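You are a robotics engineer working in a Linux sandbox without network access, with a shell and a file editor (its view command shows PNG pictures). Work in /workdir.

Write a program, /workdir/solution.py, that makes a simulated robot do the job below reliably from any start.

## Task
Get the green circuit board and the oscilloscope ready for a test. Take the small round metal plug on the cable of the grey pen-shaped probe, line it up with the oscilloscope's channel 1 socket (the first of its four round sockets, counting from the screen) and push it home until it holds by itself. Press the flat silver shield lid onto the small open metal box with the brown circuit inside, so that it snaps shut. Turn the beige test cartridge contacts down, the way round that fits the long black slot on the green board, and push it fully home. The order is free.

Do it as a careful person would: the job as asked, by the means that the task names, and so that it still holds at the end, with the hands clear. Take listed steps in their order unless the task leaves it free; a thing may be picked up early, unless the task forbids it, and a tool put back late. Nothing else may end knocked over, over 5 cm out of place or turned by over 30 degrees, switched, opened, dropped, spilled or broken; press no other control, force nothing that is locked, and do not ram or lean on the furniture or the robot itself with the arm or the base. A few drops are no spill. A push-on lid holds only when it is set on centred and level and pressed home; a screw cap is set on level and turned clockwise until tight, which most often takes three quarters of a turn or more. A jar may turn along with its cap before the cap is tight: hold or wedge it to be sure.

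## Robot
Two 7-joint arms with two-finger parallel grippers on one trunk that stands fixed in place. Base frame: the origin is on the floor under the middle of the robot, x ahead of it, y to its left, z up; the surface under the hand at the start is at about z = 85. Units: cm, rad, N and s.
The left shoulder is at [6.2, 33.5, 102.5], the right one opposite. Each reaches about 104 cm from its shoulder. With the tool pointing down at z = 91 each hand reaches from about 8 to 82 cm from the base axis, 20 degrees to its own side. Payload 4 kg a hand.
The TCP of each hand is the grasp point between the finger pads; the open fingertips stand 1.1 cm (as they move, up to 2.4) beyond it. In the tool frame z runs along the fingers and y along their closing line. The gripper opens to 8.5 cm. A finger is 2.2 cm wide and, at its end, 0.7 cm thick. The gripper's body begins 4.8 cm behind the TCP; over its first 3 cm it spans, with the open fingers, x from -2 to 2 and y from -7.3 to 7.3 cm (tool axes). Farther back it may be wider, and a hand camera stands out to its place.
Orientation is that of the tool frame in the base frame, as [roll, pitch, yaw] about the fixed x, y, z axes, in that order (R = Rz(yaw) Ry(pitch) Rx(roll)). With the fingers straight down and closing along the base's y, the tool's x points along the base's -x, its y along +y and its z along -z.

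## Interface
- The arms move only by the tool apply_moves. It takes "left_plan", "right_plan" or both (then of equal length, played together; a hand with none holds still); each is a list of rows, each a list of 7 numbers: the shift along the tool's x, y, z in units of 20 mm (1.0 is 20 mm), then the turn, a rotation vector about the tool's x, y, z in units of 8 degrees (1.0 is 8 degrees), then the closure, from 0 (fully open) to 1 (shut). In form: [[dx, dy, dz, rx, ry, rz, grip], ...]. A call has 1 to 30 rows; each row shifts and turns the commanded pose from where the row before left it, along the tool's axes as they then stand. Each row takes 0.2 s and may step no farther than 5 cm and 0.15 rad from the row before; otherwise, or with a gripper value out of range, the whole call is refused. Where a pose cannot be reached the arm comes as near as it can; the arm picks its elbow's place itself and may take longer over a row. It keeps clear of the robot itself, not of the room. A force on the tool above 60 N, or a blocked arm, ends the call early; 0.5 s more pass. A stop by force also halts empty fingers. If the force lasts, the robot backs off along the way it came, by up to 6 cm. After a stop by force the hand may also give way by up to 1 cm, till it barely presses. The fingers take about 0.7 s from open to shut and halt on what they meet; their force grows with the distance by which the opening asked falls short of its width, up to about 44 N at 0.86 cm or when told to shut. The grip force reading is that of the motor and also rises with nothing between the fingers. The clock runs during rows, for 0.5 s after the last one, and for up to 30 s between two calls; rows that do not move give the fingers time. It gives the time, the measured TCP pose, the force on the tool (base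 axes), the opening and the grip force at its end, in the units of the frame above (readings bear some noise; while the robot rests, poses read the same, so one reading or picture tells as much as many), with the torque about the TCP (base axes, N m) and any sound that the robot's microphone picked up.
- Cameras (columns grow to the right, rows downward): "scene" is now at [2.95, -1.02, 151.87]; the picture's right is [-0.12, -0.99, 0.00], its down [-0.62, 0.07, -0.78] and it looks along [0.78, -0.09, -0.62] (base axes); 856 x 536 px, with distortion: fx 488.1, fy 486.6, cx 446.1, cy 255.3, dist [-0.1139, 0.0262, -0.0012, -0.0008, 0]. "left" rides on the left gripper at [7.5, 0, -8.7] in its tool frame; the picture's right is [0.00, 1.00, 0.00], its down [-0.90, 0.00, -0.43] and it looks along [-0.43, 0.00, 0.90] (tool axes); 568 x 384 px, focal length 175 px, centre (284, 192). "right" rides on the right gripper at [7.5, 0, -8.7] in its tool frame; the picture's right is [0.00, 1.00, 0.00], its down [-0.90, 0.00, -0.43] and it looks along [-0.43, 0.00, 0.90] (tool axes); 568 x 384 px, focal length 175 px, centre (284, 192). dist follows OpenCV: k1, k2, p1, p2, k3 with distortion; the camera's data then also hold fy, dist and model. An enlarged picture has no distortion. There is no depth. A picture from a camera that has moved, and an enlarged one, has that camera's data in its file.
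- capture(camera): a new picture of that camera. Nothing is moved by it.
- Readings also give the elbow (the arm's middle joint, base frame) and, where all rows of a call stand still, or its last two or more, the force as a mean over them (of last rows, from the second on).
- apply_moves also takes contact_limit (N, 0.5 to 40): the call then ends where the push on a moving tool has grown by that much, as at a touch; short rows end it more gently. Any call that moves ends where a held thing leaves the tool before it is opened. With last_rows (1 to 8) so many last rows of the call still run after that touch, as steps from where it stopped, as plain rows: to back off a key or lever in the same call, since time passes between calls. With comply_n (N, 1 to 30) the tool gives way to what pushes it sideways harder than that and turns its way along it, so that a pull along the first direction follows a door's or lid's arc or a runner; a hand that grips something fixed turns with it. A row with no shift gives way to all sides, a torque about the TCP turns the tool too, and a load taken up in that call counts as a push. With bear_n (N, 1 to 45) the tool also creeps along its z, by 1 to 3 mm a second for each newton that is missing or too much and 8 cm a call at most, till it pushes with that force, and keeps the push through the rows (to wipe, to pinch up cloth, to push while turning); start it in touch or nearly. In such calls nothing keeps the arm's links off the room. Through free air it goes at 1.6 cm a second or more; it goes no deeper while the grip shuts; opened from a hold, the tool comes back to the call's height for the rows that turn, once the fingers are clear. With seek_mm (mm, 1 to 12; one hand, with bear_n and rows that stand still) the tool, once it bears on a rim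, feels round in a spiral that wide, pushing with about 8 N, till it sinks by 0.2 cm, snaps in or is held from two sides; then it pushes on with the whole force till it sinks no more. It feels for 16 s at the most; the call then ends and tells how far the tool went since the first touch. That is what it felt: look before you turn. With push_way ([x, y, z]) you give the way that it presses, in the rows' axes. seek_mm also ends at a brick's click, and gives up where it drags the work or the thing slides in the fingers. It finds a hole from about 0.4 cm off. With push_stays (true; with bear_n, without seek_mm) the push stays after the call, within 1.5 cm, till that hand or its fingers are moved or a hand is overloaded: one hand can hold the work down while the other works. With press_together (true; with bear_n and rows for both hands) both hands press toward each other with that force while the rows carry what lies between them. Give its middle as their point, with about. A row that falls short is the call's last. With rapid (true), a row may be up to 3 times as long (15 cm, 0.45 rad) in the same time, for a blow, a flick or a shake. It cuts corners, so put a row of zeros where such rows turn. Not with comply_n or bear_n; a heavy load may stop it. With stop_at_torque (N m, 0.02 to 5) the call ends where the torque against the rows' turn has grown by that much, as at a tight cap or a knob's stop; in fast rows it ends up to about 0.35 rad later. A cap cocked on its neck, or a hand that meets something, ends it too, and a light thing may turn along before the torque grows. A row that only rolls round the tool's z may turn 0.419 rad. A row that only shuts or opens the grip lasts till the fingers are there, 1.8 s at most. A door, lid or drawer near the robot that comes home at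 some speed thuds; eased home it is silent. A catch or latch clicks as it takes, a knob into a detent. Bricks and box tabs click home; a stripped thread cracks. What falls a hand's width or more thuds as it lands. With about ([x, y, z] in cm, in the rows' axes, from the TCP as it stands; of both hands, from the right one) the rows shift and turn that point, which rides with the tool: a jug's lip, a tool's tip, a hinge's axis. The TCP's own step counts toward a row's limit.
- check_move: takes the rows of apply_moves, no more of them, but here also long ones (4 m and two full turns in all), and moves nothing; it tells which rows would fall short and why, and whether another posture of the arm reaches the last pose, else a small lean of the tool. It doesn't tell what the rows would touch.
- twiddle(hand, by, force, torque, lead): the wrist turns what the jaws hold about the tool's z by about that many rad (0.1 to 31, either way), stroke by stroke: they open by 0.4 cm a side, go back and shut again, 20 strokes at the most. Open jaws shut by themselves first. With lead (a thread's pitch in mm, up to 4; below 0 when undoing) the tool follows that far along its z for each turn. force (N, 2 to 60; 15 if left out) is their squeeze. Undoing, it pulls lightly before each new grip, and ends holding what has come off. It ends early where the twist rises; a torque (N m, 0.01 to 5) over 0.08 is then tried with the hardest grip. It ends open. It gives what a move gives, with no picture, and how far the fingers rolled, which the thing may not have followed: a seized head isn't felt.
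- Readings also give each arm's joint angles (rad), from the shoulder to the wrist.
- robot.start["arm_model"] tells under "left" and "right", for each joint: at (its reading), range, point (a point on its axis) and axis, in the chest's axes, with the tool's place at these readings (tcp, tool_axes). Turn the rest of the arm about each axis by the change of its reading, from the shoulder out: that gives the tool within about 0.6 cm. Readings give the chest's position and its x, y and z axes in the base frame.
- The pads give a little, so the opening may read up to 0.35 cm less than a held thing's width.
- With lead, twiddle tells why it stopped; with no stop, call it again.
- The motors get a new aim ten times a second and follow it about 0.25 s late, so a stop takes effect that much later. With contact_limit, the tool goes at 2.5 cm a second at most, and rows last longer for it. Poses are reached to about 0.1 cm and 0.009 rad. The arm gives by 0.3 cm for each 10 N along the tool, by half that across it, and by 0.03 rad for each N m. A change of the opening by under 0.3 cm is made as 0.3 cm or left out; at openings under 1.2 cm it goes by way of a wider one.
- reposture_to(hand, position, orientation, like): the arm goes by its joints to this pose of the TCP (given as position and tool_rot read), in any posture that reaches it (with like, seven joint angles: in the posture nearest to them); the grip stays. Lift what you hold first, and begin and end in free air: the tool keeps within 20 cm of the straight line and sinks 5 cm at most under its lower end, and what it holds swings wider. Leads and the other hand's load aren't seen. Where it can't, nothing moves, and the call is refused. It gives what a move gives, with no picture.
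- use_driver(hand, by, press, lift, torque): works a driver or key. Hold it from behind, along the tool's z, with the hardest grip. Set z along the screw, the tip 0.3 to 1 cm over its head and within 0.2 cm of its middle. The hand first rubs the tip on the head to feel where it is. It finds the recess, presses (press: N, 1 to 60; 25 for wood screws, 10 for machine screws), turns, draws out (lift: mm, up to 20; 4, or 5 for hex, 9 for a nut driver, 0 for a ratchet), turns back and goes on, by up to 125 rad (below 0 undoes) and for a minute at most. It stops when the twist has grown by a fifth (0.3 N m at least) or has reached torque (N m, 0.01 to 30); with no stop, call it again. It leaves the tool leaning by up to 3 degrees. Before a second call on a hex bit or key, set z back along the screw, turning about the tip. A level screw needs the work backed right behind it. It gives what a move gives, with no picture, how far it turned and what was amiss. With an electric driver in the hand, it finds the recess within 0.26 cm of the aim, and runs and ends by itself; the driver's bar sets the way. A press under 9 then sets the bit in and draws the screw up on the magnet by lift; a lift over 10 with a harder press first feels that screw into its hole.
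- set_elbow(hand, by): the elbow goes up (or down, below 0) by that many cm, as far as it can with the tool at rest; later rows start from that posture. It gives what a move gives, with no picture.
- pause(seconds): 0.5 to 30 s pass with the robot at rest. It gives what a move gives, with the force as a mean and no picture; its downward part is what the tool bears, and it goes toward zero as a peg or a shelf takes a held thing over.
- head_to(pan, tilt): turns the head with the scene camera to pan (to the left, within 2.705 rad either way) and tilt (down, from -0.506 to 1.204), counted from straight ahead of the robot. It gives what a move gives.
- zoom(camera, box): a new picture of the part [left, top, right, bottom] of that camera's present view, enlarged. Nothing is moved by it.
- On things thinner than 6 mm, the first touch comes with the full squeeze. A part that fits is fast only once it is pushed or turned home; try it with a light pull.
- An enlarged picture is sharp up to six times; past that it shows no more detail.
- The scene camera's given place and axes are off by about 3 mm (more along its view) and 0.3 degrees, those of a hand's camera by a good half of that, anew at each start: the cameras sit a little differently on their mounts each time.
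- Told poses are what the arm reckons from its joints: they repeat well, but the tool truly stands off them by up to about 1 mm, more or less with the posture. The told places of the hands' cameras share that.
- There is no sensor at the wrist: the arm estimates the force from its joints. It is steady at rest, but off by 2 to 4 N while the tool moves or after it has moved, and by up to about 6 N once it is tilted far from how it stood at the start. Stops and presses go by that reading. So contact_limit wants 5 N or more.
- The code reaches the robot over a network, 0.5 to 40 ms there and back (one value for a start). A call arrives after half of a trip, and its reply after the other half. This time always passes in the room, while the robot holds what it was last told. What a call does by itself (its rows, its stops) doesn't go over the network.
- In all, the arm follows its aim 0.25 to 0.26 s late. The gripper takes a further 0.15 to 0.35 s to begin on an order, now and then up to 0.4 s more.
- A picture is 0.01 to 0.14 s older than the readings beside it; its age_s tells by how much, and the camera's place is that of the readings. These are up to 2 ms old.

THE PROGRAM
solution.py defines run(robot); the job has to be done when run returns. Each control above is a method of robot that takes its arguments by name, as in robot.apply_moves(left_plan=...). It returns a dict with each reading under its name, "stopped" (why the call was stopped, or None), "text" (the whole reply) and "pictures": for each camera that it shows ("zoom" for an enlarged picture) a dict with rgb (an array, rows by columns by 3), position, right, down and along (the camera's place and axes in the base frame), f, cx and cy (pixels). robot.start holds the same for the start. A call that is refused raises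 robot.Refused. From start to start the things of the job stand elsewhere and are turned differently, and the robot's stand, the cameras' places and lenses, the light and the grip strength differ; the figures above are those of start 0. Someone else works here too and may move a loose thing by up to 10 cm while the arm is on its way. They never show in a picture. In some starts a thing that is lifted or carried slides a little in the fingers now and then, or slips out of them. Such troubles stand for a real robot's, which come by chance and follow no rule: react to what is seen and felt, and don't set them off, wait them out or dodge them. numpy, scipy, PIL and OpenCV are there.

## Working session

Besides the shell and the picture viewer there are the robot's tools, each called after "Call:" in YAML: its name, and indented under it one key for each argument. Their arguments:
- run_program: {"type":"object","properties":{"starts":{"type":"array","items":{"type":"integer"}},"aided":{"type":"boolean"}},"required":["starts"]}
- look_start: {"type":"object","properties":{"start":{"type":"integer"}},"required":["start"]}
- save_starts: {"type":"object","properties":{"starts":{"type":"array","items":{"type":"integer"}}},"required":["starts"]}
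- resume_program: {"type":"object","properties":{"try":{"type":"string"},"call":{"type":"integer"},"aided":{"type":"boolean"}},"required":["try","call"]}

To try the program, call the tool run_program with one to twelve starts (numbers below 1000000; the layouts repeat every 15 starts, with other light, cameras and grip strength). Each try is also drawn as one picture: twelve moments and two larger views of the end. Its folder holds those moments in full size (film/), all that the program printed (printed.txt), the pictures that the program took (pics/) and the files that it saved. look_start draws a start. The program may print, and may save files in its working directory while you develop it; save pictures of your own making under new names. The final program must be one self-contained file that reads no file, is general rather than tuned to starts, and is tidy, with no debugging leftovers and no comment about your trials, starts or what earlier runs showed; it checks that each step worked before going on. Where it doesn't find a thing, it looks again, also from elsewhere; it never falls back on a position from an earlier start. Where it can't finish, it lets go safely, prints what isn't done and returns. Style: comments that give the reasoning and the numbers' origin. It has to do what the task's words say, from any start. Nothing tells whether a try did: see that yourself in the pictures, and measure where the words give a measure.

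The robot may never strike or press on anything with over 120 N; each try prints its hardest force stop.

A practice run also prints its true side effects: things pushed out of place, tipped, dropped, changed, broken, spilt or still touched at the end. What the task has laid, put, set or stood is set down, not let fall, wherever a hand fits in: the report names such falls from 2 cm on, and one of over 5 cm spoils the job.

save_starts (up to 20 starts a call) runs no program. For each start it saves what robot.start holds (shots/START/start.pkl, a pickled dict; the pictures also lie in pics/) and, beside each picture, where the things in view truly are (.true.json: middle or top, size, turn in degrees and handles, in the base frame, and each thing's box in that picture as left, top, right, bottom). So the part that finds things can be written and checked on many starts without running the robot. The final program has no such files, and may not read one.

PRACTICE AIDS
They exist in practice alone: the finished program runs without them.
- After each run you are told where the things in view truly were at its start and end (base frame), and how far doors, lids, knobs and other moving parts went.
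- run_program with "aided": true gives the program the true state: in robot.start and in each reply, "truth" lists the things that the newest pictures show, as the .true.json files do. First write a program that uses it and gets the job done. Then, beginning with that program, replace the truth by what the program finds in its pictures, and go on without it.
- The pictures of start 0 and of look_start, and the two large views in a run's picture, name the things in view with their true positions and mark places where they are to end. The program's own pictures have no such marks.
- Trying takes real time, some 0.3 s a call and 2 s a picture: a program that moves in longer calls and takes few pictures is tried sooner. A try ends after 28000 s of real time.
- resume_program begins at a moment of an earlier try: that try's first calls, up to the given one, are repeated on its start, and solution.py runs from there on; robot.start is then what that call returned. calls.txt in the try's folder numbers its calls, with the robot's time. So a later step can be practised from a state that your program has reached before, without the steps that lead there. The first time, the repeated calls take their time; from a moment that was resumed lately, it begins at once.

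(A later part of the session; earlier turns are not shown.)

```bash
cd /workdir && sed -n 950,1454p solution.py
```

```text
                self.park(hand)
        return views

    def whereabouts(self, part, passed=()):
        """Where a part was last seen, or else where pictures of the bench show it, to about 1 cm.

        The head's latest pictures come first, round the place of a fall if there was
        one. Then the head looks again, and then the hands do, from above.
        """
        if part in self.places:
            return self.places[part]
        fallen = part in self.fallen
        likely = (self.fallen[part], (18, 18)) if fallen else BENCH
        for views, region in ((lambda: self.tiles or self.survey(), likely), (self.survey, BENCH),
                              (self.fly_over, BENCH)):
            pose = locate(views(), part, *region, fallen, passed)
            if pose is not None:
                self.places[part] = pose
                return pose
        raise Trouble(f"the {part.name} is nowhere to be seen")

    def measure(self, hand, part, *guesses):
        """A resting part's exact pose from a close picture, or None if it is not there."""
        view = hand.look_at(part.edges, guesses[0], 1.0)
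        if part in self.fallen:
            leans = [0 * X] + [angle * axis for angle in (-40, -20, 20, 40) for axis in (X, Y)]
            guesses = [*guesses, *(fit(view, part.edges, guess @ turn(lean), FALLEN, 0.7)[0]
                                   for guess in guesses for lean in leans)]
        fits = [fit(view, part.edges, guess, RESTING) for guess in guesses]
        # Of two fits that match alike, the more level one is likelier.
        pose, match = max(fits, key=lambda one: one[1] - 0.002 * tilt(one[0]))
        if match < MATCH or not -0.6 < pose[2, 3] - part.height < (4 if part in self.fallen else 0.6):
            return None
        self.places[part] = levelled(pose) if tilt(pose) < 3 else pose
        return self.places[part]

    def inspect(self, hand, part, vantage):
        """Bring a hand to `vantage(pose)` over a part and measure the part from there.

        The part may have been moved by up to 10 cm meanwhile, so the hand first searches
        that far round the place and follows it. Each new attempt looks from a little
        elsewhere; where the hand finds nothing, the whole bench is searched anew.
        """
        failed = []
        for attempt in range(8):
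            # A place that has failed twice is that of a thing that only looks alike.
            passed = [one for one, other in itertools.combinations(failed, 2) if norm(one - other) < 3]
            guess, seen = self.whereabouts(part, passed), None
            if hand.stretch(vantage(guess)) < ARM + 3:   # a place far out of reach fails unseen
                self.travel(hand, vantage(guess) @ shift(0, 0.7 * (attempt % 3), -0.7 * (attempt % 3)))
                view = hand.look_round(place(guess), 13)
                seen = locate([view], part, place(guess), (11, 11), part in self.fallen, passed)
                if seen is not None and norm((place(seen) - place(guess))[:2]) > 1.8:
                    self.places[part] = seen
                    continue
                guesses = [seen]
                if seen is None:   # glare or shadow may have spoiled one patch; the others still lead to its edges
                    near, _ = search([view], part.patches, part.height, place(guess), (2, 2), 0.1,
                                     [heading(guess[:, 0])])
                    guesses = [guess, near]
                ends = (0, 180) if part is LID else (0,)   # its patches look alike both ways round
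                pose = self.measure(hand, part, *[one @ turn(end * Z) for one in guesses for end in ends])
                if pose is not None:
                    return pose
            failed.append(place(guess))
            if seen is None or len(failed) % 2 == 0:
                del self.places[part]
                self.tiles = []
        raise Trouble(f"the {part.name} cannot be made out")

    def lose(self, part, pose):
        """A part has got loose at `pose`: the search for it begins under that place."""
        self.fallen[part] = place(pose)
        self.places[part] = shift(place(pose)[:2], part.height) @ turn(heading(pose[:, 0]) * Z)

    @staticmethod
    def check_grip(hand):
        """Measure how the held part lies in the fingers.

        Its weight may have drawn it down. If no such slide fits well, a push or the cable
        may have shoved or turned it. The guesses lie as far apart as a fit reaches.
        """
        part, grip = hand.load, squared(hand.grip)
        known = hand.pose @ grip
        view = hand.look_at(part.edges, known, 1.3)
        down = hand.pose[2, :3] * (-1, 0, -1)
        down /= max(norm(down), 0.1)

        def best(changes):
            # Of two fits that match alike, the one nearer to the known grip is likelier.
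            fits = [fit(view, part.edges, hand.pose @ change @ grip, HELD, frame=hand.pose) for change in changes]
            return max(fits, key=lambda one: one[1] - 0.1 * norm(place(inv(known) @ one[0]))
                       - 0.002 * norm(turn_between(known, one[0])))

        slides = [shift(slide * down) for slide in (0, 0.35, 0.7, 1.05)]
        pose, match = best(slides)
        if match < (MATCH if part is LID else 0.78):   # the thin lid has no room to turn in the fingers
            pose, match = best(slides + [shift(x, 0, z) @ turn(angle * Y) for x in (-0.6, 0, 0.6)
                                         for z in (-0.6, 0, 0.6) for angle in range(-24, 25, 8)])
        if match < MATCH - 0.1:   # the fingers hide some of its edges
            raise Trouble(f"the {part.name} does not show in the {hand.name} hand")
        hand.grip = inv(hand.pose) @ pose

    # -- taking and letting go ---------------------------------------------

    def seize(self, hand, part, pose):
        """Shut the fingers on a part; they must stop at its width."""
        hand.load, hand.grip, hand.slipped = part, squared(inv(hand.pose) @ pose), False
        # 0.75 cm under the lid's width gives nearly the full force, and spares the box if the lid slips.
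        hand.open_to(hand.width - 0.75 if part is LID else 0)
        if not hand.holds:
            hand.load = None
            self.misses += 1
            raise Trouble(f"the {hand.name} hand missed the {part.name}")

    def take(self, hand, part, pose, grasp, gap):
        """Take a part that lies at `pose`, with the tool at `grasp` and the jaws `gap` cm wider than it.

        The part is measured once more from close by. It is low, so the open fingers feel
        for the bench and then rise by 1 mm more than their tips will swing down in shutting.
        """
        hold = inv(pose) @ grasp
        width = part.size[abs(hold[:3, 1]).argmax()]
        hand.open_to(width + gap)
        self.go(hand, grasp @ shift(0, 0, -3.5), 2.0)
        pose = self.measure(hand, part, pose)
        if pose is None:
            raise Trouble(f"the {part.name} is no longer under the hand")
        grasp = pose @ hold
        up = Z - grasp[2, 1] * grasp[:3, 1]   # in the pads' plane
        self.go(hand, shift(1.6 * up) @ grasp, 1.0)
        swing = (fingertips(width) - fingertips(width + gap)) * -grasp[2, 2]
        if (hand.move(shift(0.2 * up) @ grasp, 0.4, contact_limit=TOUCH + 3)
                or hand.move(shift(-(swing + 0.8) * up) @ grasp, 0.12, contact_limit=TOUCH)):
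            grasp = shift((swing + 0.1) * up) @ hand.aim
        hand.move(grasp, 0.2)
        self.seize(hand, part, pose)

    @staticmethod
    def rescue_grasp(hand, part, pose):
        """For a fallen part: as steeply as the arm reaches, and with the camera never low.

        The fingers go 3 mm deep to its sides, or to the lid's ends where those lie more level.
        """
        ends = part is LID and abs(pose[2, 0]) < abs(pose[2, 1]) + 0.1
        tips = shift(0, 0, -fingertips(part.size[0 if ends else 1]))
        grasps = [face_up(pose) @ shift(0, 0, -0.3) @ tool(yaw + 90 * ends, lean) @ tips
                  for lean in range(0, 61, 5) for yaw in (0, 180)]
        return hand.first_in_reach(sorted((grasp for grasp in grasps if grasp[2, 0] > -0.15),
                                          key=lambda grasp: (round(tilt(grasp)), hand.strain(grasp))))

    def pick(self, hand, part, grasp, gap):
        """Find a part and take it; `grasp(pose)` gives the tool's pose for it.

        One that has fallen so that it leans, or that this grasp is out of reach,
        is first taken from above and laid straight.
        """
        self.park(self.right if hand is self.left else self.left)
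        back = shift(-2, 0, -8)   # from there the camera sees the whole part, between the fingers
        hand.open_to(max(part.size[:2]) + gap)
        if part in self.fallen:
            pose = self.inspect(hand, part, lambda pose: self.rescue_grasp(hand, part, pose) @ back)
            # Fingers that point back toward the shoulder by 20 degrees may bend the wrist to its end.
            inward = (hand.shoulder - place(pose))[:2]
            backward = grasp(pose)[:2, 2] @ inward / norm(inward) > np.sin(np.radians(20))
            if tilt(pose) > 8 or backward or hand.strain(grasp(pose)) > 0.95:
                self.take(hand, part, pose, self.rescue_grasp(hand, part, pose), max(gap, 1.1))
                self.lay_down(hand)
        pose = self.inspect(hand, part, lambda pose: grasp(pose) @ back)
        self.take(hand, part, pose, grasp(pose), gap)

    @staticmethod
    def release(hand, back=5):
        """Open a little wider than the part and draw back along the fingers."""
        hand.open_to(hand.width + (0.6 if hand.width > 5 else 1.6))
        hand.load, hand.aim = None, hand.pose
        hand.move(hand.aim @ shift(0, 0, -back), 1.0)

    def lay_down(self, hand):
        """Set the load down on the bare front of the bench, pointing to the middle.

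        If it cannot be taken there, it is lowered where it is, till it touches.
        """
        part = hand.load
        slope = 30 if abs(hand.grip[1, 2]) > 0.5 else 0   # a finger under it needs room
        lying = turn(-slope * Y) @ turn(180 * (hand.grip[2, 2] > 0.3) * X) @ inv(hand.grip)
        rise = {LID: 3.5, CARTRIDGE: 5, PLUG: 10}[part]   # clear of the box, the board, the standing cartridge
        spot = shift(37, 32 if hand is self.left else -5, part.height + rise)
        try:
            self.go(hand, self.raised(hand, hand.aim, hand.aim[2, 3] + rise), 2.0)
            self.travel(hand, hand.first_in_reach([spot @ turn(yaw * hand.side * Z) @ lying for yaw in (-90, 90)]))
        except Trouble:
            if hand.slipped:
                raise
        hand.move(shift(0, 0, TABLE - hand.aim[2, 3]) @ hand.aim, 0.4, contact_limit=TOUCH)
        self.lose(part, hand.pose @ hand.grip)
        self.release(hand)

    # -- pushing home ------------------------------------------------------

    def line_up(self, hand, target, way, home):
        """Bring the held part to 0.3 cm short of `target`, after a last look at how it lies in the fingers.

        Several short moves one way let the aim make up for the joints' friction.
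        """
        self.go(hand, shift(-1.8 * way) @ target @ inv(hand.grip), 1.5)
        self.check_grip(hand)
        if hand.stretch(shift(home * way) @ target @ inv(hand.grip)) > ARM:
            raise BadGrip(f"as the {hand.load.name} lies in the fingers, the arm is too short to push it home")
        for gap in (1.1, 0.6, 0.3):
            self.go(hand, shift(-gap * way) @ target @ inv(hand.grip), 0.3)

    def insert(self, hand, mouth, way, tip, home, first_push):
        """Push the held part's `tip` into a mouth till it snaps, `home` cm in.

        A push of `first_push` N takes it over 3 mm in, unless it sits on the rim. Then the
        hand feels for the mouth, if that is within the 3 mm that it feels round.
        """
        self.line_up(hand, mouth @ inv(tip), way, home)
        push = Push(hand, mouth @ inv(tip), way, home)
        push.press(first_push)
        if not self.rig.snapped:
            self.check_grip(hand)
            astray = norm(np.cross(carried(hand.pose @ hand.grip, place(tip)) - place(mouth), way))
            if push.depth < 0.3 and astray < 0.3:
                push.seek()
        # The catch only takes a part that stands straight, so it is rocked to 2.5 and 5 degrees either way.
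        for angle in (0, 2.5, -5, 7.5, -10):
            if not self.rig.snapped and push.depth > 0.3:
                push.rock(tip, angle)
                push.press(FIRM)
        push.finish()

    def let_go(self, hand):
        """Let go of a part that has snapped home, and see that it stays."""
        part, pose = hand.load, hand.pose @ hand.grip
        self.release(hand, 3)
        _, match = fit(hand.look_at(part.edges, pose, 1.3), part.edges, pose, (0.3, 0.3, 0.3, 1, 1, 1), 0.5)
        if not self.rig.snapped or match < MATCH - 0.2:   # what it sits in hides some of its edges
            self.lose(part, pose)
            raise Trouble(f"the {part.name} does not stay")

    # -- the lid -----------------------------------------------------------

    def lid_grasp(self, lid):
        """Square over its ends, the fingertips 1 mm above its rim.

        After a miss the sides serve by turns, for something may lie in a finger's way.
        """
        across = self.misses % 2
        above = lid @ shift(0, 0, fingertips(LID.size[across]) - 0.3)
        return min((above @ tool(yaw + 90 * across) for yaw in (90, -90)), key=self.left.strain)

    def carry_lid(self, goal):
        """Lift the lid gently, turn it there and take it across, low over the bench.

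        A long way leads along the bare front of the bench, where a fall would hit nothing.
        """
        hand = self.left
        turned = over(goal, *place(hand.aim)[:2])
        lifted = turned @ turn(heading((inv(turned) @ hand.aim)[:, 0]) * Z)
        rising = [shift(share * (place(lifted) - place(hand.aim))) @ hand.aim for share in (0.2, 0.6)]
        far = turned[1, 3] - goal[1, 3] > 18
        detour = [over(goal, 42, y) for y in (turned[1, 3], goal[1, 3] + 8)] if far else []
        self.go(hand, goal, via=[*rising, lifted, turned, *detour])

    def box_under_lid(self, box):
        """The box's pose by what shows of its rim past the held lid; None if it has gone from there.

        The near side alone makes up 0.63 of the edges, so a match of 0.8 needs the corners too.
        """
        view = self.left.look_at(rim_edges, box, 1.0)
        for off in (0, -0.25, 0.25):   # a fall of the lid may have nudged it
            pose, match = fit(view, rim_edges, box @ shift(off, off, 0), RESTING)
            if match > 0.8 and (abs(place(pose) - place(box)) < (0.5, 0.5, 0.2)).all():
                self.places[BOX] = levelled(pose)
                return self.places[BOX]
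        return None

    def shut_lid(self):
        """The held lid hides most of the box, so the empty hand measures the box first."""
        hand = self.left
        fresh = hand.load is None
        if fresh:
            if LID not in self.fallen:   # a fallen lid may lie on the box
                self.inspect(hand, BOX, lambda box: shift(place(box) + (-7, 0, 7)) @ tool())
            self.pick(hand, LID, self.lid_grasp, 1.1)
        box = self.whereabouts(BOX)
        # It fits both ways round; the first brings its holes nearest to the trimmers.
        seat = hand.first_in_reach([LID_SEAT, LID_SEAT @ turn(180 * Z)], lambda seat: box @ seat @ inv(hand.grip))

        def above(box, height):
            return shift(0, 0, height) @ box @ seat @ inv(hand.grip)

        if fresh:
            self.carry_lid(above(box, 1.8))
            box = self.box_under_lid(box)
        if not fresh or box is None:
            # Drawn back 7 cm, the lid leaves the camera a free view straight down into the box.
            box = self.inspect(hand, BOX, lambda box: above(box, 1.8) @ shift(-7, 0, 0))
            self.go(hand, above(box, 1.8), 2.0)
        self.check_grip(hand)
        self.go(hand, above(box, 0.35), 0.35)
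        push = Push(hand, box @ seat, -Z, home=0.3)
        hand.push_to(above(box, -0.1))
        push.press(FIRM)
        push.finish()
        self.let_go(hand)

    # -- the cartridge -----------------------------------------------------

    @staticmethod
    def cartridge_grasp(cartridge):
        """By its two narrow sides, leaning back 33 degrees: for reach, and to leave its top end free."""
        return face_up(cartridge) @ shift(-0.4, 0, 1.37) @ tool(0, 33)

    def hand_over(self, slot):
        """Pass the cartridge to the right hand, low over the bare front of the bench.

        That hand takes it by its faces, from the top end, and leans along the slot no
        more than it has to for reach. The cartridge slopes so that both hands clear the bench.
        """
        left, right = self.hands
        seated = slot @ UPRIGHT @ inv(CARD_TIP)
        grasps = [shift(1.6, 0, 0) @ axes(Y, -X) @ turn(lean * Y) for lean in sorted(range(-36, 16, 2), key=abs)]
        grasp = right.first_in_reach(grasps, lambda grasp: seated @ grasp)
        meeting = shift(40, 4, 93) @ turn(-90 * Z) @ turn(-30 * Y) @ turn(-10 * X)
        if left.grip[2, 2] > 0:   # it was lying on its face
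            meeting = meeting @ turn(180 * X)
        # The hands close in by turns, so that neither sweeps through the other's place.
        self.go(left, shift(0, 8, 0) @ meeting @ inv(left.grip), 3.0)
        right.open_to(3.5)
        self.travel(right, meeting @ shift(9, 0, 0) @ grasp)
        self.check_grip(left)
        self.go(left, meeting @ inv(left.grip), 2.0)
        self.go(right, meeting @ shift(5, 0, 0) @ grasp, 1.5)
        self.check_grip(left)
        cartridge = left.pose @ left.grip
        self.go(right, cartridge @ shift(4.5, 0, 0) @ grasp, 1.5)
        self.go(right, cartridge @ grasp, 0.5, contact_limit=TOUCH + 3)
        self.seize(right, CARTRIDGE, cartridge)
        self.release(left)
        self.park(left)

    def slot_vantage(self, slot):
        """Drawn back along the slot till the camera sees all of it past the cartridge's corner."""
        hand = self.right
        above = shift(0, 0, 2.5) @ slot @ UPRIGHT @ inv(CARD_TIP)
        vantages = []
        for lean in range(0, -31, -3):
            swung = above @ inv(hand.grip) @ turn(lean * Y)
            eye = carried(inv(slot) @ swung, place(hand.camera))
            corner = carried(inv(slot) @ swung @ hand.grip, np.array(CARTRIDGE.size) * (-0.5, 0.5, 0))
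            hidden = corner[1] - (eye[1] - corner[1]) * corner[2] / (eye[2] - corner[2])
            vantages.append(shift(-(hidden + 3.5) * slot[:3, 1]) @ swung)   # the slot's ears end 3 cm out
        return hand.first_in_reach(vantages)

    def clear_socket(self, socket):
        """If the seated cartridge bars the way to the socket, slide the board aside by it.

        The hand with the plug is 13 cm wide, and lower than the cartridge's top
        within 13 cm of the socket. The board goes well under the 5 cm that it may.
        """
        hand = self.right
        corners = carried(inv(socket) @ hand.pose @ hand.grip, [(0, y, z) for y in (-3.6, 3.6) for z in (-0.7, 0.7)])
        side = np.sign(corners[:, 1].mean())
        overlap = (7 - side * corners[corners[:, 0] > -13, 1]).max(initial=0)
        if overlap > 0:
            hand.move(shift(side * min(overlap, 3.2) * socket[:3, 1]) @ hand.aim, 0.3, contact_limit=12)

    def seat_cartridge(self):
        left, right = self.hands
        socket, slot = self.whereabouts(SOCKET), self.whereabouts(SLOT)
        if right.load is None:
            if left.load is None:
                # Opened no wider than this, the fingers stay clear of the power supply beside it.
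                self.pick(left, CARTRIDGE, self.cartridge_grasp, 0.65)
                self.go(left, shift(0, 0, 1) @ left.aim, 0.8)
                self.go(left, shift(-4, -2, 3) @ left.aim, 2.0)
                self.check_grip(left)
            self.hand_over(slot)
        slot = self.inspect(right, SLOT, self.slot_vantage)
        # The bench backs the board, so the first push may be firm enough for the catch.
        self.insert(right, slot @ UPRIGHT, -Z, CARD_TIP, home=0.9, first_push=22)
        self.clear_socket(socket)
        self.let_go(right)

    # -- the plug ----------------------------------------------------------

    @staticmethod
    def plug_grasp(plug, lean):
        """By the dark body, from behind, the lower corners of the 2.2 cm wide fingers just off the bench."""
        tips = shift(0.8, 0, 1.1 * np.sin(np.radians(lean)) - 0.6)
        return plug @ tips @ tool(0, lean) @ shift(0, 0, -fingertips(PLUG.size[1]))

    def hold_scope(self, socket):
        """The oscilloscope is too light to take the plug's push, so the shut left hand presses it down.

        The fingertips go to its top, 14.4 cm above the sockets and clear of its buttons and its handle.
        """
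        hand = self.left
        top = hand.first_in_reach([socket @ shift(4.3, 6, 14.4) @ tool(-35, lean) @ shift(0, 0, -fingertips(0))
                                   for lean in range(40, 66, 2)])
        hand.open_to(0)
        self.travel(hand, shift(-8, 4, 6) @ top)
        self.go(hand, shift(0, 0, 2.5) @ top, 2.0)
        if not hand.move(shift(0, 0, -1.5) @ top, 0.4, contact_limit=TOUCH + 1):
            raise Trouble("the left hand did not meet the oscilloscope's top")
        way = hand.pose[:3, :3].T @ (-Z - 0.1 * socket[:3, 0])   # down, and a little against the plug
        hand.play(hand.rest(4), bear_n=FIRM, push_way=way.tolist(), push_stays=True)

    def connect_plug(self):
        hand = self.right
        socket = self.whereabouts(SOCKET)
        if hand.load is None:
            # More lean reaches farther but brings the hand nearer to the board. At 54 degrees
            # it is still clear, and has reach to spare should the cable turn the plug in the fingers.
            pushed = socket @ shift(2.5, 0, 0) @ inv(PLUG_TIP)
            lean = hand.first_in_reach(range(54, 66), lambda lean: self.plug_grasp(pushed, lean))
            self.pick(hand, PLUG, lambda pose: self.plug_grasp(pose, lean), 1.7)
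            self.go(hand, shift(0, 0, 1) @ hand.aim, 0.8)
            self.check_grip(hand)
            # The cable has to pass in front of the soldering iron that stands between, and over the cartridge.
            self.go(hand, shift(min(56 - hand.aim[0, 3], 0), 6, 97 - hand.aim[2, 3]) @ hand.aim)
            self.go(hand, shift(55, place(socket)[1] - 26, 97) @ tool(0, lean))
            self.go(hand, shift(66, place(socket)[1] - 2, 98) @ tool(0, lean))
        socket = self.inspect(hand, SOCKET, lambda socket: socket @ shift(-5, 0, 5) @ inv(hand.grip @ PLUG_TIP))
        try:
            self.hold_scope(socket)
            # The left hand may have shifted the oscilloscope a little.
            self.go(hand, socket @ shift(-3, 0, 2) @ inv(hand.grip @ PLUG_TIP), 1.5)
            socket = self.measure(hand, SOCKET, socket)
            if socket is None:
                raise Trouble("the socket is no longer in front of the plug")
            # A light first push, for on the socket's rim a hard one would turn the plug in the fingers.
            self.insert(hand, socket, socket[:3, 0], PLUG_TIP, home=1.25, first_push=11)
            self.let_go(hand)
        finally:
            self.lift_off(self.left)

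    # -- the whole ---------------------------------------------------------

    def recover(self):
        """After trouble: see what the hands still hold, and get the empty ones clear."""
        for hand in self.hands:
            hand.aim = hand.pose
            if hand.load:
                hand.play(hand.rest(3))   # empty jaws need a moment to run shut
                if not hand.holds:
                    self.lose(hand.load, hand.pose @ hand.grip)
                    hand.load = None
            if hand.load is None and hand.pose[2, 3] < CLEAR:
                hand.open_to(hand.reading("opening") + 1.0)
                hand.move(hand.aim @ shift(0, 0, -5), 1.5)

    def start_afresh(self):
        """Lay down what is held and forget where things are, lest a bad grip or a false find go on failing."""
        for hand in self.hands:
            if hand.load:
                self.lay_down(hand)
        self.places, self.tiles = {}, []

    def attempt(self, action):
        """Tell whether an action went through; if not, leave the hands ready for the next."""
        try:
            action()
        except Trouble as trouble:
            print(f"Trouble: {trouble}.")
            with contextlib.suppress(Trouble):
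                self.recover()
                if isinstance(trouble, BadGrip):
                    self.start_afresh()
            return False
        return True

    def complete(self, step):
        """Up to three rounds of four tries; the hands are empty after each."""
        for _ in range(3):
            if any(self.attempt(step) for _ in range(4)):
                return True
            self.attempt(self.start_afresh)
        return False

    def get_ready(self):
        self.rig.balance()
        for hand in self.hands:
            self.calibrate(hand)
            self.park(hand)

    def get_clear(self):
        for hand in self.hands:
            hand.move(self.raised(hand, hand.aim), 2.0)
            hand.move(shift(-8, 0, 2) @ hand.aim)


def run(robot):
    job = Job(robot)
    job.attempt(job.get_ready)
    # The plug comes last, so that its cable never lies in the way.
    steps = {"shutting the lid": job.shut_lid,
             "seating the cartridge": job.seat_cartridge,
             "connecting the plug": job.connect_plug}
    undone = [name for name, step in steps.items() if not job.complete(step)]
    job.attempt(job.get_clear)
    print(f"Not done: {', '.join(undone)}." if undone else "All three steps are done.")
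```

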